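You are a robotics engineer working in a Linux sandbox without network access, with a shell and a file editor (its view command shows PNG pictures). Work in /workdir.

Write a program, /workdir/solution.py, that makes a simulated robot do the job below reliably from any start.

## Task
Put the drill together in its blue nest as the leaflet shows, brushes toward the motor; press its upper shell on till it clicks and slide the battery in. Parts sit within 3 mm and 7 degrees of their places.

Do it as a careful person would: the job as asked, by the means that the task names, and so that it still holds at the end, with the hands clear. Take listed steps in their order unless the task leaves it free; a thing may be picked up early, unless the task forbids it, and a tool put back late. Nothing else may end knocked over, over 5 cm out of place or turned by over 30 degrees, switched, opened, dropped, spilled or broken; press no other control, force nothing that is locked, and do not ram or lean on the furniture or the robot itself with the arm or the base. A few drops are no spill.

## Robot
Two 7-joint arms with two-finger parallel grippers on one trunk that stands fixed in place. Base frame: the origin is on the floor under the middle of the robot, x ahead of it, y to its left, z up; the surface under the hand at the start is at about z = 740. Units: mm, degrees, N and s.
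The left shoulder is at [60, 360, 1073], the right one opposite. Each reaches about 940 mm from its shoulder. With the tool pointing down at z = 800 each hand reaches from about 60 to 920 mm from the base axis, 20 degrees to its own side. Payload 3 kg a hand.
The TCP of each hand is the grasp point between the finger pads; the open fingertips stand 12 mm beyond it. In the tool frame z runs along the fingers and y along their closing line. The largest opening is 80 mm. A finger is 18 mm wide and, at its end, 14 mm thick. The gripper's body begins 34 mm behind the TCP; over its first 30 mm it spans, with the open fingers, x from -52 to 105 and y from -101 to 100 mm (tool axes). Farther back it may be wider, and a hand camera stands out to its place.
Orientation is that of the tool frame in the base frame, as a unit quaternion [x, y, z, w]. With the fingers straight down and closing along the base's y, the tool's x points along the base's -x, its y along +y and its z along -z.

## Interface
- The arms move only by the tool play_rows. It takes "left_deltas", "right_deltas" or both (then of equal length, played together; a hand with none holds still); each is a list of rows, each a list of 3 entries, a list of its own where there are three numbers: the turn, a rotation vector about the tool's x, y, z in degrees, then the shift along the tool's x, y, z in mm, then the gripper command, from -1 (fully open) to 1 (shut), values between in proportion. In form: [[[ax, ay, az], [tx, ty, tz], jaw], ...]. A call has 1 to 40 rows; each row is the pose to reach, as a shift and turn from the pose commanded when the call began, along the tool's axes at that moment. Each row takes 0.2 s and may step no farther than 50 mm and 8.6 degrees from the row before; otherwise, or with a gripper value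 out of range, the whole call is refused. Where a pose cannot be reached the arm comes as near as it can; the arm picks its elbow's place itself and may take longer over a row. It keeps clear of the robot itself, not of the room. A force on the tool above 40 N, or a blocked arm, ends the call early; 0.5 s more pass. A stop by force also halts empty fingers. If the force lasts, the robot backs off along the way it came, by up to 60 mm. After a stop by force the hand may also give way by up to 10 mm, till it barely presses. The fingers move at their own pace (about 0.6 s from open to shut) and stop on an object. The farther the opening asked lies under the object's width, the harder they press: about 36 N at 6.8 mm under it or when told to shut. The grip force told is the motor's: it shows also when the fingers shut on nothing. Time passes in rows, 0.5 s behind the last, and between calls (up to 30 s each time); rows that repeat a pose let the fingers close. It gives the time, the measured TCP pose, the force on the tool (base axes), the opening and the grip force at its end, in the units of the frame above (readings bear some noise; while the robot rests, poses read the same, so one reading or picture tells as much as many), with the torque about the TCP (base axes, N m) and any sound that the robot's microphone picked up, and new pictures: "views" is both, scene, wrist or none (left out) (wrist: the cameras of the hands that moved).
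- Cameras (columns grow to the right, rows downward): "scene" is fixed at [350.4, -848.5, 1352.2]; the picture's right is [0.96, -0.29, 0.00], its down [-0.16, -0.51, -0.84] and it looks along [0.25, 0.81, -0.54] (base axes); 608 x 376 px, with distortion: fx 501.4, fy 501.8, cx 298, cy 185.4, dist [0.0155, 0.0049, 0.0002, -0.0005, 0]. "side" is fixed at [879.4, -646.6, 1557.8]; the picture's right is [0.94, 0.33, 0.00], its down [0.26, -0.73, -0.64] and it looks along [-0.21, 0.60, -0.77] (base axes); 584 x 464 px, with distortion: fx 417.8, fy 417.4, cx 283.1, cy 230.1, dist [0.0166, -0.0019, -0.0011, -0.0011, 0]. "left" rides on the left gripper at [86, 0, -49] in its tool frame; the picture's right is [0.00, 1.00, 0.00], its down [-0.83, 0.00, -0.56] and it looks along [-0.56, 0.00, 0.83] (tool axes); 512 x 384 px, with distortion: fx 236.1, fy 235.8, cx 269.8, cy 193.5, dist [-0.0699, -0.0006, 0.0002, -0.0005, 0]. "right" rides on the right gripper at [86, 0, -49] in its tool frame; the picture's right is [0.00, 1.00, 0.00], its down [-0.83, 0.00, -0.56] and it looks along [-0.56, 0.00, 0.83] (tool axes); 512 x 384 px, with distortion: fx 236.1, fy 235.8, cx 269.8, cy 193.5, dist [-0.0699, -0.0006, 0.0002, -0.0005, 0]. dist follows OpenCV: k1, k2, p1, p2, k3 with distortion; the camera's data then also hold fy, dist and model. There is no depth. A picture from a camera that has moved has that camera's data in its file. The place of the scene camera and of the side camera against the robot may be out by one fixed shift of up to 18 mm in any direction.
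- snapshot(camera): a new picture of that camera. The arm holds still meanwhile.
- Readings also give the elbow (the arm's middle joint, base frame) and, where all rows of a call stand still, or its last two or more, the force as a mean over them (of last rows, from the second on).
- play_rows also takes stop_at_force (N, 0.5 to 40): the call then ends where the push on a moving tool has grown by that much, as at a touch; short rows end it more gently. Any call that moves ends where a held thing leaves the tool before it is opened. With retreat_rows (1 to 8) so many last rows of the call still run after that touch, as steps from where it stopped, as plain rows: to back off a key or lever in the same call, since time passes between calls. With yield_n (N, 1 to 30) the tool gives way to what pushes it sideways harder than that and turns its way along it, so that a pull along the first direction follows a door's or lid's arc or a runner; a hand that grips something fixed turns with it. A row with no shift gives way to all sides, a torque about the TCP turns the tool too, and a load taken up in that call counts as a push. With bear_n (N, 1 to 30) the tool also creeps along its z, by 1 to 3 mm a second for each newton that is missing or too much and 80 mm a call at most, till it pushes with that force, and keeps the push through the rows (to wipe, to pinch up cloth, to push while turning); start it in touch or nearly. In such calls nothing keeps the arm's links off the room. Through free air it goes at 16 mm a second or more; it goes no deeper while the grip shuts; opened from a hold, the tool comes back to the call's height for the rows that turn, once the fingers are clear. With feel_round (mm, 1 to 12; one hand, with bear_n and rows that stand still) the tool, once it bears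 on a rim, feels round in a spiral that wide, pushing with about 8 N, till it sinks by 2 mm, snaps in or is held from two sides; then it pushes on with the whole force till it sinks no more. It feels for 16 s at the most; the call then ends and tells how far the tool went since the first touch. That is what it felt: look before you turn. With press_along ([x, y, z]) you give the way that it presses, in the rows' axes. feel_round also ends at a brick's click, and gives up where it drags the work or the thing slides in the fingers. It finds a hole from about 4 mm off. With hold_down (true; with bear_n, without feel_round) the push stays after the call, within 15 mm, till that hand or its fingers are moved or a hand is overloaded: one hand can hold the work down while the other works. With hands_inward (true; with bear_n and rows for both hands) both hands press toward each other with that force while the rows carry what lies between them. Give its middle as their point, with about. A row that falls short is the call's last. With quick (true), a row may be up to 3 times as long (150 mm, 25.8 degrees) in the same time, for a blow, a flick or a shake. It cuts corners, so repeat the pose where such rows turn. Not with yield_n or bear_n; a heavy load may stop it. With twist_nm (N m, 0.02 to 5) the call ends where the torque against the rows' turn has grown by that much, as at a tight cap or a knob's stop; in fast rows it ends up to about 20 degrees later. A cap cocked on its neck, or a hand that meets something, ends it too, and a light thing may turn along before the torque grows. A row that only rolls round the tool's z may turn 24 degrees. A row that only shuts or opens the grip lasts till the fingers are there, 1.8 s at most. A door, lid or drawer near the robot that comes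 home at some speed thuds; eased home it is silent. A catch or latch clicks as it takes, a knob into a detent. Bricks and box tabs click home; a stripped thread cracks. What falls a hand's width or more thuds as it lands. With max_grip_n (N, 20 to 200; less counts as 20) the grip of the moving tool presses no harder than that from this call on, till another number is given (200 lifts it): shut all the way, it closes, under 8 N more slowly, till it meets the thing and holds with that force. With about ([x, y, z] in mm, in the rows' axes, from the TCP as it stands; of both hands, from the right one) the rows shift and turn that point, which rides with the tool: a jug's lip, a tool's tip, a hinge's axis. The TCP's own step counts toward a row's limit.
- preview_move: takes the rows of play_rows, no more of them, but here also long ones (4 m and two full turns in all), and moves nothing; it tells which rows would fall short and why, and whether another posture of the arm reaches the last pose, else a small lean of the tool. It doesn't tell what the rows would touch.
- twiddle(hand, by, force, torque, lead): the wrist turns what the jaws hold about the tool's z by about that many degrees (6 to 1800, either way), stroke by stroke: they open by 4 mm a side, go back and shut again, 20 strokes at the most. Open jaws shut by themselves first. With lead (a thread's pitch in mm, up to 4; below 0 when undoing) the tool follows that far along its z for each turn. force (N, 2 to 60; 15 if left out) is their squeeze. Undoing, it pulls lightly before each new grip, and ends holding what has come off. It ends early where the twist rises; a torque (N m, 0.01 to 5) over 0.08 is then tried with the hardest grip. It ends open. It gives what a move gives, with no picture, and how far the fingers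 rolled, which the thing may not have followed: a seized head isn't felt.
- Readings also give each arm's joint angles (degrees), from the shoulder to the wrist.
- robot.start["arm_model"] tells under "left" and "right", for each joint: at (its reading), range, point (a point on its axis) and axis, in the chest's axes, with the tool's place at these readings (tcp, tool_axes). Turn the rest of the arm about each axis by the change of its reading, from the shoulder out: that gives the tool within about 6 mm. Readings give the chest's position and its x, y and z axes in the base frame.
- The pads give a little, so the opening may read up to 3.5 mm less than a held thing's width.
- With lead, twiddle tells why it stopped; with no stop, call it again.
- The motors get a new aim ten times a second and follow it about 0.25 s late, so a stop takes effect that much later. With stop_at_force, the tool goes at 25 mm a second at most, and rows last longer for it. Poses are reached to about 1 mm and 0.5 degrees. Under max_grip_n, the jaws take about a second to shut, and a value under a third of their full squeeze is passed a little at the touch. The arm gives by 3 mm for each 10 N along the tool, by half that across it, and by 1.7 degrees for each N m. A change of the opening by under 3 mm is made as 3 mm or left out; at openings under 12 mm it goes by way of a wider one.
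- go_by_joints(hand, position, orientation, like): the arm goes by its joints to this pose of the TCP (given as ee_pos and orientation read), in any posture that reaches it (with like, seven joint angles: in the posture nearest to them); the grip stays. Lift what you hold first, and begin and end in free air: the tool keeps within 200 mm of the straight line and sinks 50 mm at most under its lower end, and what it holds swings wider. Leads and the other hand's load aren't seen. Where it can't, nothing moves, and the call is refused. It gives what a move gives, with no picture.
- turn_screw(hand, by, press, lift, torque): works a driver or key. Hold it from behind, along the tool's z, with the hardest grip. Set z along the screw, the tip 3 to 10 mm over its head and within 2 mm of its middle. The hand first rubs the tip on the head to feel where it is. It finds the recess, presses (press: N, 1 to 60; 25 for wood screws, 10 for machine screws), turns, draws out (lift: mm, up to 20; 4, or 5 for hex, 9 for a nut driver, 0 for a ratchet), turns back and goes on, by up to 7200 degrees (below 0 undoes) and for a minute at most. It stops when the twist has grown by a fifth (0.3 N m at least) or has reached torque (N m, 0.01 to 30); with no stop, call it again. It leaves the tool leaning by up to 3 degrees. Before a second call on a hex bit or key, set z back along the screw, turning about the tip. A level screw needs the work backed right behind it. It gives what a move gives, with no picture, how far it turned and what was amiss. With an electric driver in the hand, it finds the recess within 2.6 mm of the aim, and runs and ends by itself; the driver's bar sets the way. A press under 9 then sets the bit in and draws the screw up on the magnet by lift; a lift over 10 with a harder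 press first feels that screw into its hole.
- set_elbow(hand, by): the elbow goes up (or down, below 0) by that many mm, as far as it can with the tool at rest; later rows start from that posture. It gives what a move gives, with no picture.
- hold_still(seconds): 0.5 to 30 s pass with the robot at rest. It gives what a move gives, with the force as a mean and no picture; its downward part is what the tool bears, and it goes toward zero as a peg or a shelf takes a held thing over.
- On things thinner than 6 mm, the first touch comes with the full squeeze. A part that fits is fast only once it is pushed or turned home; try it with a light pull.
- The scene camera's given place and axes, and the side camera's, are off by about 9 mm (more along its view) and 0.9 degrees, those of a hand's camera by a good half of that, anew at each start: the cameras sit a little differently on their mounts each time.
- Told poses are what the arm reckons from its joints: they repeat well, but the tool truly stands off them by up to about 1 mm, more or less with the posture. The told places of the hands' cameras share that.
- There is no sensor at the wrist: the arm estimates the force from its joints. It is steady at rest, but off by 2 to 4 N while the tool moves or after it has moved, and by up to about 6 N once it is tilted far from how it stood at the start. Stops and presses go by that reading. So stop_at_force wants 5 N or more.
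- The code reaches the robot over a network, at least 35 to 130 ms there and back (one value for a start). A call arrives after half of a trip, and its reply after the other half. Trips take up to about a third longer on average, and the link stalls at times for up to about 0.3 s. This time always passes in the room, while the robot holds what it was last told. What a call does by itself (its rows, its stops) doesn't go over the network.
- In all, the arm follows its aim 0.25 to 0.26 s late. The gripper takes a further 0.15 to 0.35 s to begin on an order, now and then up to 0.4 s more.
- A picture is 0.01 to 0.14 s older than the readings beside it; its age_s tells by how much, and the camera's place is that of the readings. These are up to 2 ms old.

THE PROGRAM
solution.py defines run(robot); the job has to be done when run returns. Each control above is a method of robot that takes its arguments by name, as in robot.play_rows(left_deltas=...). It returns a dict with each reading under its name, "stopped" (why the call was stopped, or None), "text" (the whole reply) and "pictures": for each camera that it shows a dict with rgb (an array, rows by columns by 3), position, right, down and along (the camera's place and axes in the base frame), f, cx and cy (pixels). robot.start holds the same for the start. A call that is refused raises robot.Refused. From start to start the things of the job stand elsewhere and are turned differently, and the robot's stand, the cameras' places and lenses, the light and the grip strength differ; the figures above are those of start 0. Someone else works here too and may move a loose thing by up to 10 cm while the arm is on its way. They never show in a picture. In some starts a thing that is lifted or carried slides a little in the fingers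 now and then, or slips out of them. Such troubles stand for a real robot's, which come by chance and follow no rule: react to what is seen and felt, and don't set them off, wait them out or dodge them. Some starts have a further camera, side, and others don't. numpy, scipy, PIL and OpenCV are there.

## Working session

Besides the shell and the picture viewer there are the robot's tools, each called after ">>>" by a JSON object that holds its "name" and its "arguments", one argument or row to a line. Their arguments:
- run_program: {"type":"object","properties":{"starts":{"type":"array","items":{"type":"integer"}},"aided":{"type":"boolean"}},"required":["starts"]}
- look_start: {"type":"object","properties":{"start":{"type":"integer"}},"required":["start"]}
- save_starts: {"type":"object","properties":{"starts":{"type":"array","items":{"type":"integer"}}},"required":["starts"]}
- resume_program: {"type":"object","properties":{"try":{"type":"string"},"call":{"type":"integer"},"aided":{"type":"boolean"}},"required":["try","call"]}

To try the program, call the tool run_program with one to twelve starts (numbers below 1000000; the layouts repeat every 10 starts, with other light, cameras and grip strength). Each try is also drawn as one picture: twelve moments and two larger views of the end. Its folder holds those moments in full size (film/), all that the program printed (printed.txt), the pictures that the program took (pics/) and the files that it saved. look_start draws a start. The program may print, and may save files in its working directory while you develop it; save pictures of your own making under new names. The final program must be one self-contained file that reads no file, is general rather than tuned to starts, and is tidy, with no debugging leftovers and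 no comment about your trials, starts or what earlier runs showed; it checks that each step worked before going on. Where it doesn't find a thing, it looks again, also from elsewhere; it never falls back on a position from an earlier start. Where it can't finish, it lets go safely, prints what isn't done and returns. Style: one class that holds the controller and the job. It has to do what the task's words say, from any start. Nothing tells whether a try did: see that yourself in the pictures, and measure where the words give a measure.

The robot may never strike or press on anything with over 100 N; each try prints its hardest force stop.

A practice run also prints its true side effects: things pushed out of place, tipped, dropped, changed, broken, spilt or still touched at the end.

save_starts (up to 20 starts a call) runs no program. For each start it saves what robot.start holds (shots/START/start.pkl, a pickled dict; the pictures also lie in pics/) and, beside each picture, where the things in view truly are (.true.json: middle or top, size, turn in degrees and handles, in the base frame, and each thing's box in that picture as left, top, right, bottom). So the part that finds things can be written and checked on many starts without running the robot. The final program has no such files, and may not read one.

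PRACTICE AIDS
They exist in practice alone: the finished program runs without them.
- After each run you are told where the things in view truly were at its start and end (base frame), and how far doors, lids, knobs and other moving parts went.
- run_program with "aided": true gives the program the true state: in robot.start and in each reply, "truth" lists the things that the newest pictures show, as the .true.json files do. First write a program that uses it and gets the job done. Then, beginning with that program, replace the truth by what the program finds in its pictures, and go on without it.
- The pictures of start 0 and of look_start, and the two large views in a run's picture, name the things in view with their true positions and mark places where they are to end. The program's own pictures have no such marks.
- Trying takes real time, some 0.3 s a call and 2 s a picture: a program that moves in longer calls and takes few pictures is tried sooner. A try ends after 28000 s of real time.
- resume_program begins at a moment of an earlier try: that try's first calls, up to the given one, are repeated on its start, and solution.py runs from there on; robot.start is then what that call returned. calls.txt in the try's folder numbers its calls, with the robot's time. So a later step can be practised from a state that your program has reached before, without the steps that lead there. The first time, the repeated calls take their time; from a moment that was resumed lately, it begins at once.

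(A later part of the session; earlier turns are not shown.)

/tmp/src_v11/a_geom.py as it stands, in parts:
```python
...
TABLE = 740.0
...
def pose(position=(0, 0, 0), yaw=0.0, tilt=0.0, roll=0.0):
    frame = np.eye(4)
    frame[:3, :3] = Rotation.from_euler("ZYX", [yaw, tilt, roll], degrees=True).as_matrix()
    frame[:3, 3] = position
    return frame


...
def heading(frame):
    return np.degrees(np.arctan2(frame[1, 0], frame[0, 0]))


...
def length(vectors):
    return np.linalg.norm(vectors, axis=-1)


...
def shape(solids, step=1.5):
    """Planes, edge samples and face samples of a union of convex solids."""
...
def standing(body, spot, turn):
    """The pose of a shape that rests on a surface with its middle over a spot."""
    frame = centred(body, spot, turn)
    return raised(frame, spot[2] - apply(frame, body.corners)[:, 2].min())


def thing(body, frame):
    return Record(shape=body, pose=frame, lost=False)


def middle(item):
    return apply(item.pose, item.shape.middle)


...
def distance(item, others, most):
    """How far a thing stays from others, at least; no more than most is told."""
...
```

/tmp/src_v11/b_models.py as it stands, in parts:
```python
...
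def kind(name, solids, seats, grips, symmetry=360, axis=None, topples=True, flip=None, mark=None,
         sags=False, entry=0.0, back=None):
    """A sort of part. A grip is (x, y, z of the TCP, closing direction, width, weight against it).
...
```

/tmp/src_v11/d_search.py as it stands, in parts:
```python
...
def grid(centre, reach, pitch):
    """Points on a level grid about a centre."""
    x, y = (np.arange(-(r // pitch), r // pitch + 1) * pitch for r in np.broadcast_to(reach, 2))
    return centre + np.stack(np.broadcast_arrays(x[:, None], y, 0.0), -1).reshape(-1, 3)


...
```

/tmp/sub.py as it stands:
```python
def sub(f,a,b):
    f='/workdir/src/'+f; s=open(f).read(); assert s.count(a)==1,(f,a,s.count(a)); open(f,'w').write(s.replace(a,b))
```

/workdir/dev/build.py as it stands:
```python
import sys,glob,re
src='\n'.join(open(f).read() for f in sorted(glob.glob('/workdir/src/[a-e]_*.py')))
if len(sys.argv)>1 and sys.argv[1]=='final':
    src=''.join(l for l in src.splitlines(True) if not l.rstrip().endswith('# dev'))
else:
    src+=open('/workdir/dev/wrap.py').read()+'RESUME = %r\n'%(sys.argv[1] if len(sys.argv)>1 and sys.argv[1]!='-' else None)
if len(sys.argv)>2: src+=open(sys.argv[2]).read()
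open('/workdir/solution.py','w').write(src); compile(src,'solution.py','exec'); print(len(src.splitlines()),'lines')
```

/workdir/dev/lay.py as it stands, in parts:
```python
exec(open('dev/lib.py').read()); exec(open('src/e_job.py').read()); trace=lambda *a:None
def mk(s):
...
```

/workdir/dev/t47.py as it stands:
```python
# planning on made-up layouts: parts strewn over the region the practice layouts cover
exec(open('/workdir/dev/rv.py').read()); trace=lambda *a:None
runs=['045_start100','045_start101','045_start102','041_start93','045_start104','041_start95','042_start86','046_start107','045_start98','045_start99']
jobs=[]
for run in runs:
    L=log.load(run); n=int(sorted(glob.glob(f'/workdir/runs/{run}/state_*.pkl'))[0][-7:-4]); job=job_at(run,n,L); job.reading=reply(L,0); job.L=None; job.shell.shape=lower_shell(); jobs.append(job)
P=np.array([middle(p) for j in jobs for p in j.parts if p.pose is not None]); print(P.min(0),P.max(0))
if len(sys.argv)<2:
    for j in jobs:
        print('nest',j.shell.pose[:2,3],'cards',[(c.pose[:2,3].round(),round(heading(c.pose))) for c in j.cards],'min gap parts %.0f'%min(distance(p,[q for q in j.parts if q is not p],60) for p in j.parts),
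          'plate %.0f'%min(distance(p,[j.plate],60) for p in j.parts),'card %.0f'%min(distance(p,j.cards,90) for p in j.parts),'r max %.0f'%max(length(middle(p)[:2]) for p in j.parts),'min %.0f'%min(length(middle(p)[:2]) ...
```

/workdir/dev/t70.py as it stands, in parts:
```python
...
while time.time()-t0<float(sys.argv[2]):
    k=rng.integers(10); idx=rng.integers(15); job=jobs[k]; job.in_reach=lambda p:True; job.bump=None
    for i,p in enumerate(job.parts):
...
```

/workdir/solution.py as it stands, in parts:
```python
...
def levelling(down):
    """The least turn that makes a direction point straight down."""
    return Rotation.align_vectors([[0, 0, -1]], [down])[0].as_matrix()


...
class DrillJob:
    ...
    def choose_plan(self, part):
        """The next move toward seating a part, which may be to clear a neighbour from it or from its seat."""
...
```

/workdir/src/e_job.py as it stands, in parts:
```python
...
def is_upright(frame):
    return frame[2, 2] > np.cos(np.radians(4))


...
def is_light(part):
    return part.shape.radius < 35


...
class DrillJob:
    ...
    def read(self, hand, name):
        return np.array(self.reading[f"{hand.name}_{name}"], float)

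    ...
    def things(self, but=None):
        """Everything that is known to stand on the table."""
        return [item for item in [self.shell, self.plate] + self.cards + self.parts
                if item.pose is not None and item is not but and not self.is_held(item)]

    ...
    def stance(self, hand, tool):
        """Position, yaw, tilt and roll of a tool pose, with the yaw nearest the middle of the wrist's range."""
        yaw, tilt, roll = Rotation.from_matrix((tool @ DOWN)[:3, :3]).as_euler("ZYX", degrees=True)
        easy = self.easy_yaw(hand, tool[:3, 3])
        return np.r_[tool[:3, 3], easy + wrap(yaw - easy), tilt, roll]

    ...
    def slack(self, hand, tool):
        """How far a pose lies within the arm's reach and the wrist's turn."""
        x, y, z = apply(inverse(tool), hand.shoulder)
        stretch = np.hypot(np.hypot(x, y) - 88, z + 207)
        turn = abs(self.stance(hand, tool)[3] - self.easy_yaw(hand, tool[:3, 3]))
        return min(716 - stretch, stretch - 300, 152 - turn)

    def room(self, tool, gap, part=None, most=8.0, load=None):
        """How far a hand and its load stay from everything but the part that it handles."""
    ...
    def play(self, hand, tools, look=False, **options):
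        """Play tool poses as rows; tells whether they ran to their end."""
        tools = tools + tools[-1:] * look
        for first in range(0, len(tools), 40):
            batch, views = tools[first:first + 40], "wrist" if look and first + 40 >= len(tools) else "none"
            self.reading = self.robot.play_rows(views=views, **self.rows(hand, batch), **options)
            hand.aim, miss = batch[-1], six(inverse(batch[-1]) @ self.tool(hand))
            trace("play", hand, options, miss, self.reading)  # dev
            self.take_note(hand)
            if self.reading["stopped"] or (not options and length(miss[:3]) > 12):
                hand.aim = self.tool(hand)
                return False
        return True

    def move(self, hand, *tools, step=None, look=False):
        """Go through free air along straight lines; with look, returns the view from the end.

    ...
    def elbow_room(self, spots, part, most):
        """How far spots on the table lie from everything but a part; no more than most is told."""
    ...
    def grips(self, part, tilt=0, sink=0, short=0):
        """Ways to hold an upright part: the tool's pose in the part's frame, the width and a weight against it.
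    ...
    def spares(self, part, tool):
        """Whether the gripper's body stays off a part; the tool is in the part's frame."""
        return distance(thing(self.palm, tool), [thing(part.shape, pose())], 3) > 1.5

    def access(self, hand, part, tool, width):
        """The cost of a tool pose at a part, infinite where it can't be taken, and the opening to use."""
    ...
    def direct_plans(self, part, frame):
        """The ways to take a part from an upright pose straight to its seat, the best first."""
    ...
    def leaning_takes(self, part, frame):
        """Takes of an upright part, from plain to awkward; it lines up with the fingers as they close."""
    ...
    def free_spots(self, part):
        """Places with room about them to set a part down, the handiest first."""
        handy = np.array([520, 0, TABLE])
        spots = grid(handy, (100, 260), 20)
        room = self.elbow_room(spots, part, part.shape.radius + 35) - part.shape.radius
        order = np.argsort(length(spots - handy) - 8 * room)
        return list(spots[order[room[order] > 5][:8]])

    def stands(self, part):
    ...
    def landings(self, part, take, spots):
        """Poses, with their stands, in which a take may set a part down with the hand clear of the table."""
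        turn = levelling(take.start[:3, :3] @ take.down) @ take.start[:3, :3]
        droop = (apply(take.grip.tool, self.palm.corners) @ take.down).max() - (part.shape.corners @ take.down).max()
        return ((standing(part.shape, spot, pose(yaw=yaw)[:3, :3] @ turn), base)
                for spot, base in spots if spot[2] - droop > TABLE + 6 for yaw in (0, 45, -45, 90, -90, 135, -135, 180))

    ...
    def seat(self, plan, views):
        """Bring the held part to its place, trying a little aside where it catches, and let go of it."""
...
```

```bash
cd /workdir; export OMP_NUM_THREADS=1 OPENBLAS_NUM_THREADS=1; cat > dev/t71.py <<'EOF'
exec(open('/workdir/dev/t47.py').read().split('P=np.array')[0])
job=jobs[7]; job.in_reach=lambda p:True; job.bump=None; idx=13
for i,p in enumerate(job.parts):
    p.failed=[]; p.home=i<idx; p.lost=False
    if p.home: p.pose=job.shell.pose@p.seat
part=job.lid; print('lid',middle(part),heading(part.pose),'battery',middle(job.battery),'shell',job.shell.pose[:3,3],heading(job.shell.pose))
for xy,yaw in (((687,-301),167),((791,-325),120)):
    part.pose=standing(part.shape,np.array([*xy,TABLE]),pose(yaw=yaw)[:3,:3]); print('spots',job.free_spots(part))
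    entry=job.shell.pose@part.seat@part.kind.entry
    for hand,g in product(job.hands,job.grips(part)):
        print(hand.name,round(g.width),'take',job.stance(hand,part.pose@g.tool).round(),'slack %.0f room %.1f'%(job.slack(hand,part.pose@g.tool),job.room(part.pose@g.tool,g.width+6,part)),'put',job.stance(hand,entry@g.tool).round(),'slack %.0f room %.1f'%(job.slack(hand,entry@g.tool),job.room(entry@g.tool,g.width+6,part)))
    spots=[(s,None) for s in job.free_spots(part)]
    for takes in islice(job.leaning_takes(part,part.pose),1):
        for take,hand in product(takes,job.hands):
            c,gap=job.access(hand,part,take.start@take.reach,take.grip.width)
            if gap:
                ok=[(job.access(hand,part,goal@take.grip.tool,take.grip.width)[0]<=8, any(o.cost<25 for o in job.direct_plans(part,goal))) for goal,_ in job.landings(part,take,spots)]
                print('  ',hand.name,'%.0f'%(c+take.cost),job.stance(hand,take.start@take.reach).round(),job.spares(part,take.reach),len(ok),sum(a for a,b in ok),sum(b for a,b in ok),sum(a and b for a,b in ok))
EOF
cd /tmp/w; timeout 250 python3 /workdir/dev/t71.py | head -70
```

```text
lid [ 711.82 -265.66  752.2 ] 21.18734575638195 battery [ 554.41 -244.97  764.75] shell [698.76  16.7  740.  ] -89.90558459757553
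spots []
right 50 take [ 674. -276.  754.   87.    0.    0.] slack 118 room -1.9 put [615.  -2. 785. 190.  -0.  -0.] slack 40 room 3.0
right 50 take [ 674. -276.  754.  -93.    0.    0.] slack 6 room -1.9 put [615.  -2. 785.  10.   0.   0.] slack 84 room 3.0
right 56 take [ 708. -369.  754.  167.    0.    0.] slack 29 room 3.0 put [699.  53. 785. -90.   0.  -0.] slack -16 room -2.5
right 56 take [ 708. -369.  754.  -13.    0.    0.] slack 95 room 3.0 put [699.  53. 785.  90.  -0.   0.] slack 39 room -2.5
left 50 take [ 674. -276.  754.   87.    0.    0.] slack -87 room -1.9 put [ 615.   -2.  785. -170.   -0.   -0.] slack 60 room 3.0
left 50 take [ 674. -276.  754.  -93.    0.    0.] slack -87 room -1.9 put [615.  -2. 785.  10.   0.   0.] slack 64 room 3.0
left 56 take [ 708. -369.  754. -193.    0.    0.] slack -179 room 3.0 put [699.  53. 785. -90.   0.  -0.] slack 89 room -2.5
left 56 take [ 708. -369.  754.  -13.    0.    0.] slack -179 room 3.0 put [699.  53. 785.  90.  -0.   0.] slack -9 room -2.5
   right 22 [ 708. -369.  754.  167.    0.    0.] True 0 0 0 0
   right 21 [ 708. -369.  754.  -13.    0.    0.] True 0 0 0 0
   right 17 [ 674. -276.  756.  -93.   12.    0.] True 0 0 0 0
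   right 25 [ 708. -369.  756.  167.   12.    0.] True 0 0 0 0
   right 25 [ 708. -369.  756.  -13.   12.    0.] True 0 0 0 0
   right 10 [ 674. -276.  756.   87.  -12.    0.] True 0 0 0 0
   right 26 [ 708. -369.  756.  167.  -12.    0.] True 0 0 0 0
   right 24 [ 708. -369.  756.  -13.  -12.    0.] True 0 0 0 0
   right 26 [ 674. -276.  757.  -93.   24.    0.] True 0 0 0 0
   right 27 [ 708. -369.  757.  167.   24.    0.] True 0 0 0 0
   right 28 [ 708. -369.  757.  -13.   24.   -0.] True 0 0 0 0
   right 18 [ 674. -276.  757.   87.  -22.    0.] False 0 0 0 0
   right 29 [ 708. -369.  757.  167.  -22.    0.] True 0 0 0 0
   right 26 [ 708. -369.  757.  -13.  -22.    0.] False 0 0 0 0
   right 34 [ 674. -276.  758.  -93.   35.    0.] False 0 0 0 0
   right 30 [ 708. -369.  758.  167.   35.    0.] False 0 0 0 0
   right 36 [ 708. -369.  758.  -13.   35.    0.] True 0 0 0 0
   right 40 [ 674. -276.  758.  -93.   44.    0.] False 0 0 0 0
   right 32 [ 708. -369.  758.  167.   44.    0.] False 0 0 0 0
spots []
right 50 take [ 800. -298.  754.   40.    0.    0.] slack 52 room -7.8 put [615.  -2. 785. 190.  -0.  -0.] slack 40 room 3.0
right 50 take [ 800. -298.  754.  220.    0.    0.] slack -18 room -7.8 put [615.  -2. 785.  10.   0.   0.] slack 84 room 3.0
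right 56 take [ 755. -387.  754.  120.    0.    0.] slack 75 room 3.0 put [699.  53. 785. -90.   0.  -0.] slack -16 room -2.5
right 56 take [ 755. -387.  754.  -60.    0.    0.] slack 49 room 3.0 put [699.  53. 785.  90.  -0.   0.] slack 39 room -2.5
left 50 take [ 800. -298.  754.   40.    0.    0.] slack -193 room -7.8 put [ 615.   -2.  785. -170.   -0.   -0.] slack 60 room 3.0
left 50 take [ 800. -298.  754. -140.    0.    0.] slack -193 room -7.8 put [615.  -2. 785.  10.   0.   0.] slack 64 room 3.0
left 56 take [ 755. -387.  754. -240.    0.    0.] slack -223 room 3.0 put [699.  53. 785. -90.   0.  -0.] slack 89 room -2.5
left 56 take [ 755. -387.  754.  -60.    0.    0.] slack -223 room 3.0 put [699.  53. 785.  90.  -0.   0.] slack -9 room -2.5
   right 23 [ 755. -387.  754.  120.    0.    0.] True 0 0 0 0
   right 22 [ 755. -387.  754.  -60.    0.    0.] True 0 0 0 0
   right 25 [ 755. -387.  756.  120.   12.    0.] True 0 0 0 0
   right 31 [ 755. -387.  756.  -60.   12.    0.] True 0 0 0 0
   right 31 [ 755. -387.  756.  120.  -12.    0.] True 0 0 0 0
   right 21 [ 755. -387.  756.  -60.  -12.   -0.] True 0 0 0 0
   right 26 [ 755. -387.  757.  120.   24.    0.] True 0 0 0 0
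   right 44 [ 755. -387.  757.  -60.   24.    0.] True 0 0 0 0
   right 21 [ 800. -298.  757.   40.  -22.    0.] False 0 0 0 0
   right 40 [ 755. -387.  757.  120.  -22.    0.] True 0 0 0 0
   right 23 [ 755. -387.  757.  -60.  -22.    0.] False 0 0 0 0
   right 27 [ 755. -387.  758.  120.   35.    0.] False 0 0 0 0
   right 27 [ 755. -387.  758.  120.   44.   -0.] False 0 0 0 0
```

```bash
cd /workdir; export OMP_NUM_THREADS=1 OPENBLAS_NUM_THREADS=1; sed -n 147,152p src/d_search.py; cat > /tmp/e4.py <<'EOF'
exec(open('/tmp/sub.py').read())
sub('e_job.py','''        spots = grid(handy, (100, 260), 20)
        room = self.elbow_room(spots, part, part.shape.radius + 35) - part.shape.radius
        order = np.argsort(length(spots - handy) - 8 * room)
        return list(spots[order[room[order] > 5][:8]])
''','''        spots = grid(handy, (100, max(260, 200 + part.shape.radius)), 20)
        room = self.elbow_room(spots, part, part.shape.radius + 35)
        order = np.argsort(length(spots - handy) - 8 * room)
        return list(spots[order[room[order] > min(part.shape.radius, 70) + 5][:8]])
''')
sub('e_job.py','''                return False
            if is_upright(goal):
''','''                return False
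            if not is_light(part) and distance(thing(part.shape, goal), self.things(part), 5) < 5:
                return False
            if is_upright(goal):
''')
EOF
python3 /tmp/e4.py; sed -e 's/idx=rng.integers(15)/idx=rng.choice([13,13,14])/' dev/t70.py > dev/t72.py; cd /tmp/w; timeout 250 python3 /workdir/dev/t72.py 1 60
```

```text
def grid(centre, reach, pitch):
    """Points on a level grid about a centre."""
    x, y = (np.arange(-(r // pitch), r // pitch + 1) * pitch for r in np.broadcast_to(reach, 2))
    return centre + np.stack(np.broadcast_arrays(x[:, None], y, 0.0), -1).reshape(-1, 3)


Counter({'direct': 1525, 'lean': 44})
```

```bash
cd /tmp/w; export OMP_NUM_THREADS=1 OPENBLAS_NUM_THREADS=1; timeout 130 python3 /workdir/dev/t48.py run 0 40 | cut -c1-210; cd /workdir; diff -r /tmp/src_v11 src
```

```text
[ 390.3  -393.52  749.91] [922.56 353.17 764.78]
0 OK  17 slack 0 4s (17, 'brush holder', array([886., 260.])) 
1 OK  18 slack 0 4s (17, 'upper shell', array([664., 201.])) 
2 OK  17 slack 0 4s (12, 'gear unit', array([729., 260.])) 
3 OK  16 slack -4 4s (18, 'gear unit', array([ 804., -373.])) 
4 OK  17 slack 0 4s (22, 'reversing lever', array([835., 224.])) 
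5 OK  17 slack 0 4s (21, 'reversing lever', array([893., 275.])) 
6 OK  15 slack 0 3s (12, 'upper shell', array([590., 273.])) 
7 OK  16 slack 0 3s (16, 'upper shell', array([724., 288.])) 
8 OK  17 slack -1 4s (15, 'upper shell', array([565., 273.])) 
9 OK  17 slack 0 4s (12, 'gear unit', array([809., 273.])) 
10 OK  18 slack -1 5s (17, 'reversing lever', array([718., 265.])) 
11 OK  17 slack 0 6s (37, 'work light', array([913., 195.])) 
12 OK  19 slack -4 5s (21, 'trigger switch', array([896., 230.])) 
13 OK  16 slack -3 4s (21, 'motor', array([806., 267.])) 
14 OK  20 slack 0 5s (12, 'motor', array([440.,   0.])) 
15 OK  16 slack 0 4s (20, 'battery', array([ 871., -334.])) 
16 OK  17 slack 0 7s (23, 'brush holder', array([777., -47.])) 
17 OK  16 slack 0 3s (14, 'motor', array([577., 349.])) 
18 OK  19 slack 0 5s (11, 'upper shell', array([434., 261.])) 
19 OK  16 slack 0 4s (17, 'battery', array([880., 233.])) 
20 OK  19 slack 0 4s (10, 'motor', array([ 804., -275.])) 
21 OK  18 slack 0 4s (12, 'brush holder', array([824., 231.])) 
22 OK  18 slack -4 4s (17, 'control board', array([846., 253.])) 
23 OK  17 slack 0 5s (26, 'gear unit', array([424., -87.])) 
24 OK  17 slack 0 4s (9, 'speed slide', array([541.,  94.])) 
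25 OK  19 slack 0 7s (26, 'brush holder', array([ 876., -304.])) 
diff -r /tmp/src_v11/e_job.py src/e_job.py
35a36,39
> def is_light(part):
>     return part.shape.radius < 35
> 
> 
546,551c550,563
<     def grips(self, part, tilt=0, sink=0):
<         """Ways to hold an upright part: the tool's pose in the part's frame, the width and a weight against it."""
<         rise = tip_depth(tilt) - TIP - sink
<         grips = [Record(tool=tool_pose([x, y, z + rise, direction + flip, tilt, 0]), width=width, weight=weight)
<                  for (x, y, z, direction, width, weight), flip in product(part.kind.grips, (-90, 90))]
<         return [grip for grip in grips if not sink or np.ptp(between_fingers(part.shape, grip.tool)) < grip.width + 2.5]
---
>     def grips(self, part, tilt=0, sink=0, short=0):
>         """Ways to hold an upright part: the tool's pose in the part's frame, the width and a weight against it.
> 
>         A tilted tool may sink below the part's usual grip, and may stay short of it to gain reach.
>         """
>         lean = tool_pose([short, 0, tip_depth(tilt) - TIP - sink, 0, tilt, 0])
>         grips = [Record(tool=pose(spot, direction + flip) @ lean, spot=np.array(spot), width=width, weight=weight)
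>                  for (*spot, direction, width, weight), flip in product(part.kind.grips, (-90, 90))]
>         return [grip for grip in grips if not sink or np.ptp(between_fingers(part.shape, grip.tool)) < grip.width + 2.5
>                 if not short or np.ptp(between_fingers(part.shape, grip.tool, TIP - 5)) > grip.width - 3]
> 
>     def spares(self, part, tool):
>         """Whether the gripper's body stays off a part; the tool is in the part's frame."""
>         return distance(thing(self.palm, tool), [thing(part.shape, pose())], 3) > 1.5
580a593,599
>         def takes(leans, askew):
>             return [Record(cost=abs(tilt) / 4 + 2 * grip.weight - sink * abs(tilt) / 25 + abs(twist) * short / 50,
>                            reach=pivot(grip.spot, yaw=twist) @ grip.tool @ pivot((0, 0, 5), roll=roll),
>                            start=frame @ pose(yaw=spin), grip=grip, down=-UP)
>                     for tilt, sink, short in leans for grip in self.grips(part, tilt, sink, short)
>                     for (roll, twist), spin in product(askew, range(0, 180, max(part.kind.symmetry, 30)))]
> 
584,589c603,605
<             yield [Record(cost=abs(tilt) / 4 + 2 * grip.weight - sink * abs(tilt) / 25, start=frame @ pose(yaw=spin),
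<                           reach=pivot(grip.tool[:3, 3], yaw=twist) @ grip.tool @ pivot((0, 0, 5), roll=roll),
<                           grip=grip, down=-UP)
<                    for tilt, sink in product((0, 12, -12, 24, -22, 35, 44, 50), (0, 5))
<                    for grip in self.grips(part, tilt, sink)
<                    for (roll, twist), spin in product(askew, range(0, 180, max(part.kind.symmetry, 30)))]
---
>             yield takes(product((0, 12, -12, 24, -22, 35, 44, 50), (0, 5), [0]), askew)
>         for short in (5, 8, 11, 14) if is_light(part) else ():
>             yield takes(product((45, 48, 51), (3, 6), [short]), [(0, twist) for twist in range(-30, 31, 10)])
606c622
<                 if firm and distance(thing(self.palm, tool), [thing(body, pose())], 3) > 2:
---
>                 if firm and self.spares(part, tool):
629,630c645,646
<         spots = grid(handy, (100, 260), 20)
<         room = self.elbow_room(spots, part, part.shape.radius + 35) - part.shape.radius
---
>         spots = grid(handy, (100, max(260, 200 + part.shape.radius)), 20)
>         room = self.elbow_room(spots, part, part.shape.radius + 35)
632c648
<         return list(spots[order[room[order] > 5][:8]])
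---
>         return list(spots[order[room[order] > min(part.shape.radius, 70) + 5][:8]])
638c654
<                 if part.shape.radius < 35 and not base.lost and is_upright(base.pose)]
---
>                 if is_light(part) and not base.lost and is_upright(base.pose)]
651a668,669
>             if not is_light(part) and distance(thing(part.shape, goal), self.things(part), 5) < 5:
>                 return False
667c685
<                 if gap:
---
>                 if gap and self.spares(part, take.reach) and self.spares(part, take.grip.tool):
```

```bash
cd /workdir; export OMP_NUM_THREADS=1 OPENBLAS_NUM_THREADS=1; cat > dev/t73.py <<'EOF'
exec(open('/workdir/dev/t47.py').read().split('P=np.array')[0])
import collections
rng=np.random.default_rng(5); t0=time.time(); tally=collections.Counter(); keeps=[[p.pose for p in j.parts] for j in jobs]
while time.time()-t0<float(sys.argv[1]):
    k=rng.integers(10); idx=rng.choice([0,2,3,4,5,6,9,10,11,12,14,14]); job=jobs[k]; job.in_reach=lambda p:True; job.bump=None
    for i,p in enumerate(job.parts):
        p.failed=[]; p.home=i<idx; p.lost=False; p.pose=job.shell.pose@p.seat if p.home else keeps[k][i]
    part=job.parts[idx]; a=rng.uniform(0,6.283); spot=middle(part)+rng.uniform(0,60)*np.array([np.cos(a),np.sin(a),0]); spot[2]=TABLE
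    down=part.kind.downs[rng.integers(1,len(part.kind.downs))]
    part.pose=standing(part.shape,spot,pose(yaw=rng.uniform(0,360))[:3,:3]@levelling(down))
    if distance(part,job.things(part),12)>=3 and distance(job.plate,[part],12)>2 and all(distance(c,[part],12)>3 for c in job.cards):
        r=min(length((h.shoulder-spot)[:2]) for h in job.hands); t=time.time()
        try:
            p=job.choose_plan(part); s='aside' if p.part is not part else 'up' if is_upright(p.goal) else 'lay'
        except RuntimeError as e: print(k,part.kind.name,spot[:2].round(),down.round(1),round(heading(part.pose)),'r %.0f'%r,'card %.0f'%distance(part,job.cards,150),e,'%.0fs'%(time.time()-t),flush=True); s='none'
        tally[s]+=1
print(tally)
EOF
cd /tmp/w; timeout 200 python3 /workdir/dev/t73.py 80; cd /workdir; python3 dev/build.py final; awk 'length>120' solution.py | head; grep -n "# dev\|trace(" solution.py | head; python3 -m pyflakes solution.py 2>&1 | head; cp solution.py /tmp/final_v12.py; rm -rf /tmp/src_v12; cp -r src /tmp/src_v12
```

```text
Counter({'up': 34, 'lay': 12})
1882 lines
873:        if len(rivals) < alike and all(np.trace(turn.T @ other) < 2.4 for other in rivals):
python3.13: No module named pyflakes
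```

>>> {"name": "run_program", "arguments": {
  "starts": [150,151,152,153,154,155]
}}

```text
start 150: the program ran to its end; ended at 903 s after 389 calls; force stops 0; side effects: none; picture: runs/061_start150/film.png
truly, at the start (base frame, mm): gear unit with chuck middle [822.0, 245.0, 760.0], turned -173.0 degrees; drill motor middle [768.0, 60.0, 758.0], turned -47.0 degrees; brass brush holder middle [658.0, 156.0, 752.0], turned 26.0 degrees; brass brush holder middle [881.0, 162.0, 752.0], turned 150.0 degrees; dust filter middle [786.0, -43.0, 753.0], turned 67.0 degrees; red speed slide middle [469.0, 2.0, 751.0], turned -161.0 degrees; white work light middle [567.0, 199.0, 751.0], turned 72.0 degrees; yellow reversing lever middle [499.0, 132.0, 751.0], turned 116.0 degrees; belt clip middle [710.0, 128.0, 751.0], turned -167.0 degrees; trigger switch middle [502.0, 246.0, 756.0], turned 122.0 degrees; blue capacitor middle [615.0, 105.0, 755.0], turned -46.0 degrees; green control board middle [781.0, -106.0, 756.0], turned 65.0 degrees; grey terminal block middle [629.0, -236.0, 755.0], turned 25.0 degrees; drill battery middle [404.0, -141.0, 764.0], turned -146.0 degrees; upper drill shell middle [702.0, -358.0, 752.0], turned -6.0 degrees; lower drill shell middle [637.0, -84.0, 758.0], turned -90.0 degrees
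truly, at the end (base frame, mm): gear unit with chuck middle [699.0, -8.0, 770.0], turned -89.0 degrees; drill motor middle [700.0, -106.0, 770.0], turned -90.0 degrees; brass brush holder middle [686.0, -126.0, 770.0], turned -90.0 degrees; brass brush holder middle [714.0, -126.0, 770.0], turned 89.0 degrees; dust filter middle [700.0, -148.0, 770.0], turned 90.0 degrees; red speed slide middle [727.0, -44.0, 770.0], turned -90.0 degrees; white work light middle [672.0, -33.0, 770.0], turned 90.0 degrees; yellow reversing lever middle [658.0, -68.0, 769.0], turned 10.0 degrees; belt clip middle [581.0, -136.0, 770.0], turned -170.0 degrees; trigger switch middle [640.0, -87.0, 770.0], turned -80.0 degrees; blue capacitor middle [619.0, -103.0, 769.0], turned -126.0 degrees; green control board middle [604.0, -106.0, 770.0], turned -80.0 degrees; grey terminal block middle [592.0, -108.0, 769.0], turned 100.0 degrees; drill battery middle [550.0, -115.0, 770.0], turned -81.0 degrees; upper drill shell middle [638.0, -85.0, 782.0], turned -90.0 degrees
Setback: the brush holder stands otherwise than it seemed.
The drill is together.

start 151: the program ran to its end; ended at 1137 s after 440 calls; force stops 0; side effects: none; picture: runs/061_start151/film.png
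truly, at the start (base frame, mm): gear unit with chuck middle [812.0, 172.0, 760.0], turned 37.0 degrees; drill motor middle [854.0, -46.0, 758.0], turned -84.0 degrees; brass brush holder middle [658.0, 97.0, 752.0], turned 88.0 degrees; brass brush holder middle [714.0, 54.0, 752.0], turned 149.0 degrees; dust filter middle [419.0, 7.0, 753.0], turned 9.0 degrees; red speed slide middle [522.0, 23.0, 751.0], turned -19.0 degrees; white work light middle [833.0, -127.0, 751.0], turned 156.0 degrees; yellow reversing lever middle [423.0, -46.0, 751.0], turned 20.0 degrees; belt clip middle [458.0, -222.0, 751.0], turned -54.0 degrees; trigger switch middle [615.0, 121.0, 756.0], turned -88.0 degrees; blue capacitor middle [724.0, 109.0, 755.0], turned 88.0 degrees; green control board middle [833.0, 87.0, 756.0], turned 57.0 degrees; grey terminal block middle [767.0, 79.0, 755.0], turned 39.0 degrees; drill battery middle [558.0, -303.0, 764.0], turned 57.0 degrees; upper drill shell middle [762.0, -393.0, 752.0], turned 96.0 degrees; lower drill shell middle [687.0, -134.0, 758.0], turned -90.0 degrees
truly, at the end (base frame, mm): gear unit with chuck middle [750.0, -58.0, 770.0], turned -89.0 degrees; drill motor middle [750.0, -156.0, 770.0], turned -90.0 degrees; brass brush holder middle [735.0, -176.0, 770.0], turned -90.0 degrees; brass brush holder middle [764.0, -175.0, 770.0], turned 90.0 degrees; dust filter middle [750.0, -197.0, 770.0], turned -90.0 degrees; red speed slide middle [777.0, -94.0, 770.0], turned -90.0 degrees; white work light middle [722.0, -83.0, 770.0], turned 90.0 degrees; yellow reversing lever middle [709.0, -118.0, 769.0], turned 10.0 degrees; belt clip middle [631.0, -185.0, 770.0], turned -170.0 degrees; trigger switch middle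 [689.0, -136.0, 770.0], turned -80.0 degrees; blue capacitor middle [669.0, -152.0, 769.0], turned 21.0 degrees; green control board middle [654.0, -155.0, 770.0], turned -80.0 degrees; grey terminal block middle [642.0, -157.0, 769.0], turned -80.0 degrees; drill battery middle [599.0, -164.0, 770.0], turned -80.0 degrees; upper drill shell middle [688.0, -134.0, 782.0], turned -90.0 degrees
Setback: the work light is not where it was.
The drill is together.

start 152: the program ran to its end; ended at 894 s after 395 calls; force stops 0; side effects: none; picture: runs/061_start152/film.png
truly, at the start (base frame, mm): gear unit with chuck middle [565.0, 190.0, 760.0], turned 149.0 degrees; drill motor middle [480.0, -23.0, 758.0], turned 16.0 degrees; brass brush holder middle [638.0, 279.0, 752.0], turned -54.0 degrees; brass brush holder middle [718.0, 105.0, 752.0], turned 50.0 degrees; dust filter middle [777.0, 169.0, 753.0], turned 44.0 degrees; red speed slide middle [805.0, -93.0, 751.0], turned -48.0 degrees; white work light middle [780.0, -1.0, 751.0], turned -107.0 degrees; yellow reversing lever middle [681.0, 211.0, 751.0], turned -156.0 degrees; belt clip middle [556.0, 100.0, 751.0], turned -138.0 degrees; trigger switch middle [446.0, 121.0, 756.0], turned 61.0 degrees; blue capacitor middle [765.0, 219.0, 755.0], turned 126.0 degrees; green control board middle [491.0, -86.0, 756.0], turned 148.0 degrees; grey terminal block middle [705.0, -197.0, 755.0], turned 171.0 degrees; drill battery middle [474.0, -305.0, 764.0], turned 10.0 degrees; upper drill shell middle [683.0, -328.0, 752.0], turned 8.0 degrees; lower drill shell middle [637.0, -84.0, 758.0], turned -90.0 degrees
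truly, at the end (base frame, mm): gear unit with chuck middle [699.0, -8.0, 770.0], turned -89.0 degrees; drill motor middle [699.0, -106.0, 770.0], turned -90.0 degrees; brass brush holder middle [714.0, -125.0, 770.0], turned 90.0 degrees; brass brush holder middle [685.0, -124.0, 770.0], turned -90.0 degrees; dust filter middle [700.0, -146.0, 770.0], turned 90.0 degrees; red speed slide middle [728.0, -43.0, 770.0], turned -91.0 degrees; white work light middle [672.0, -32.0, 770.0], turned 90.0 degrees; yellow reversing lever middle [658.0, -67.0, 769.0], turned 10.0 degrees; belt clip middle [580.0, -134.0, 770.0], turned -170.0 degrees; trigger switch middle [640.0, -85.0, 770.0], turned -81.0 degrees; blue capacitor middle [619.0, -102.0, 769.0], turned -105.0 degrees; green control board middle [604.0, -104.0, 770.0], turned 100.0 degrees; grey terminal block middle [592.0, -106.0, 769.0], turned 100.0 degrees; drill battery middle [549.0, -114.0, 770.0], turned -80.0 degrees; upper drill shell middle [638.0, -83.0, 782.0], turned -90.0 degrees
The drill is together.

start 153: the program ran to its end; ended at 930 s after 374 calls; force stops 0; side effects: none; picture: runs/061_start153/film.png
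truly, at the start (base frame, mm): gear unit with chuck middle [793.0, 241.0, 760.0], turned -132.0 degrees; drill motor middle [785.0, -132.0, 758.0], turned 15.0 degrees; brass brush holder middle [480.0, 196.0, 752.0], turned 159.0 degrees; brass brush holder middle [652.0, 131.0, 752.0], turned 172.0 degrees; dust filter middle [438.0, 167.0, 753.0], turned -87.0 degrees; red speed slide middle [545.0, 139.0, 751.0], turned 122.0 degrees; white work light middle [771.0, 48.0, 751.0], turned 94.0 degrees; yellow reversing lever middle [695.0, 78.0, 751.0], turned 140.0 degrees; belt clip middle [544.0, 214.0, 751.0], turned 51.0 degrees; trigger switch middle [480.0, -241.0, 756.0], turned 100.0 degrees; blue capacitor middle [589.0, 151.0, 755.0], turned 108.0 degrees; green control board middle [582.0, -313.0, 756.0], turned -62.0 degrees; grey terminal block middle [804.0, 56.0, 755.0], turned 131.0 degrees; drill battery middle [480.0, 38.0, 764.0], turned -100.0 degrees; upper drill shell middle [739.0, -327.0, 752.0], turned -8.0 degrees; lower drill shell middle [637.0, -84.0, 758.0], turned -90.0 degrees
truly, at the end (base frame, mm): gear unit with chuck middle [700.0, -8.0, 770.0], turned -90.0 degrees; drill motor middle [700.0, -105.0, 770.0], turned -90.0 degrees; brass brush holder middle [685.0, -125.0, 770.0], turned -91.0 degrees; brass brush holder middle [714.0, -126.0, 770.0], turned 90.0 degrees; dust filter middle [700.0, -147.0, 770.0], turned -91.0 degrees; red speed slide middle [727.0, -44.0, 770.0], turned -90.0 degrees; white work light middle [673.0, -33.0, 770.0], turned 90.0 degrees; yellow reversing lever middle [658.0, -68.0, 769.0], turned 10.0 degrees; belt clip middle [581.0, -135.0, 770.0], turned -170.0 degrees; trigger switch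 middle [640.0, -86.0, 770.0], turned -80.0 degrees; blue capacitor middle [619.0, -102.0, 769.0], turned 26.0 degrees; green control board middle [604.0, -105.0, 770.0], turned -81.0 degrees; grey terminal block middle [591.0, -108.0, 769.0], turned 100.0 degrees; drill battery middle [550.0, -114.0, 770.0], turned -81.0 degrees; upper drill shell middle [638.0, -84.0, 782.0], turned -91.0 degrees
Setback: the brush holder stands otherwise than it seemed.
Setback: the reversing lever is not where it was.
The drill is together.

start 154: the program ran to its end; ended at 840 s after 354 calls; force stops 0; side effects: none; picture: runs/061_start154/film.png
truly, at the start (base frame, mm): gear unit with chuck middle [778.0, 175.0, 760.0], turned -89.0 degrees; drill motor middle [765.0, 14.0, 758.0], turned 86.0 degrees; brass brush holder middle [555.0, 18.0, 752.0], turned 4.0 degrees; brass brush holder middle [440.0, 90.0, 752.0], turned 134.0 degrees; dust filter middle [626.0, 127.0, 753.0], turned 6.0 degrees; red speed slide middle [791.0, -82.0, 751.0], turned 178.0 degrees; white work light middle [576.0, 63.0, 751.0], turned -180.0 degrees; yellow reversing lever middle [623.0, 56.0, 751.0], turned -1.0 degrees; belt clip middle [684.0, 197.0, 751.0], turned 74.0 degrees; trigger switch middle [572.0, 193.0, 756.0], turned 85.0 degrees; blue capacitor middle [733.0, 115.0, 755.0], turned 112.0 degrees; green control board middle [852.0, -378.0, 756.0], turned 35.0 degrees; grey terminal block middle [488.0, -370.0, 755.0], turned -63.0 degrees; drill battery middle [469.0, -120.0, 764.0], turned 80.0 degrees; upper drill shell middle [661.0, -374.0, 752.0], turned -109.0 degrees; lower drill shell middle [637.0, -134.0, 758.0], turned -90.0 degrees
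truly, at the end (base frame, mm): gear unit with chuck middle [699.0, -58.0, 770.0], turned -90.0 degrees; drill motor middle [700.0, -156.0, 770.0], turned -91.0 degrees; brass brush holder middle [714.0, -175.0, 770.0], turned 90.0 degrees; brass brush holder middle [686.0, -176.0, 770.0], turned -90.0 degrees; dust filter middle [700.0, -197.0, 770.0], turned -90.0 degrees; red speed slide middle [727.0, -94.0, 770.0], turned -90.0 degrees; white work light middle [672.0, -84.0, 770.0], turned 90.0 degrees; yellow reversing lever middle [658.0, -118.0, 769.0], turned 10.0 degrees; belt clip middle [581.0, -185.0, 770.0], turned -170.0 degrees; trigger switch middle [640.0, -136.0, 770.0], turned -80.0 degrees; blue capacitor middle [620.0, -153.0, 769.0], turned 49.0 degrees; green control board middle [604.0, -155.0, 770.0], turned -80.0 degrees; grey terminal block middle [592.0, -157.0, 769.0], turned 100.0 degrees; drill battery middle [550.0, -164.0, 770.0], turned -81.0 degrees; upper drill shell middle [638.0, -134.0, 782.0], turned -90.0 degrees
The drill is together.

start 155: the program ran to its end; ended at 912 s after 369 calls; force stops 0; side effects: none; picture: runs/061_start155/film.png
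truly, at the start (base frame, mm): gear unit with chuck middle [720.0, 275.0, 760.0], turned -168.0 degrees; drill motor middle [760.0, 34.0, 758.0], turned -89.0 degrees; brass brush holder middle [707.0, 179.0, 752.0], turned -102.0 degrees; brass brush holder middle [701.0, 98.0, 752.0], turned -178.0 degrees; dust filter middle [571.0, 213.0, 753.0], turned -161.0 degrees; red speed slide middle [544.0, -202.0, 751.0], turned 93.0 degrees; white work light middle [898.0, 254.0, 751.0], turned 55.0 degrees; yellow reversing lever middle [399.0, 13.0, 751.0], turned 134.0 degrees; belt clip middle [655.0, 147.0, 751.0], turned 70.0 degrees; trigger switch middle [577.0, 84.0, 756.0], turned 96.0 degrees; blue capacitor middle [801.0, -68.0, 755.0], turned 169.0 degrees; green control board middle [784.0, 144.0, 756.0], turned -60.0 degrees; grey terminal block middle [757.0, -164.0, 755.0], turned -157.0 degrees; drill battery middle [390.0, -173.0, 764.0], turned 147.0 degrees; upper drill shell middle [633.0, -373.0, 752.0], turned 0.0 degrees; lower drill shell middle [637.0, -84.0, 758.0], turned -90.0 degrees
truly, at the end (base frame, mm): gear unit with chuck middle [700.0, -8.0, 770.0], turned -90.0 degrees; drill motor middle [700.0, -105.0, 770.0], turned -91.0 degrees; brass brush holder middle [686.0, -125.0, 770.0], turned -91.0 degrees; brass brush holder middle [714.0, -125.0, 770.0], turned 90.0 degrees; dust filter middle [700.0, -146.0, 770.0], turned 90.0 degrees; red speed slide middle [728.0, -43.0, 770.0], turned -90.0 degrees; white work light middle [673.0, -33.0, 770.0], turned 90.0 degrees; yellow reversing lever middle [659.0, -67.0, 769.0], turned 10.0 degrees; belt clip middle [581.0, -135.0, 770.0], turned -170.0 degrees; trigger switch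 middle [641.0, -86.0, 770.0], turned -80.0 degrees; blue capacitor middle [620.0, -102.0, 769.0], turned -20.0 degrees; green control board middle [604.0, -105.0, 770.0], turned 100.0 degrees; grey terminal block middle [592.0, -108.0, 769.0], turned -80.0 degrees; drill battery middle [549.0, -114.0, 770.0], turned -81.0 degrees; upper drill shell middle [638.0, -84.0, 782.0], turned -90.0 degrees
Setback: the trigger switch is not where it was.
The drill is together.
```

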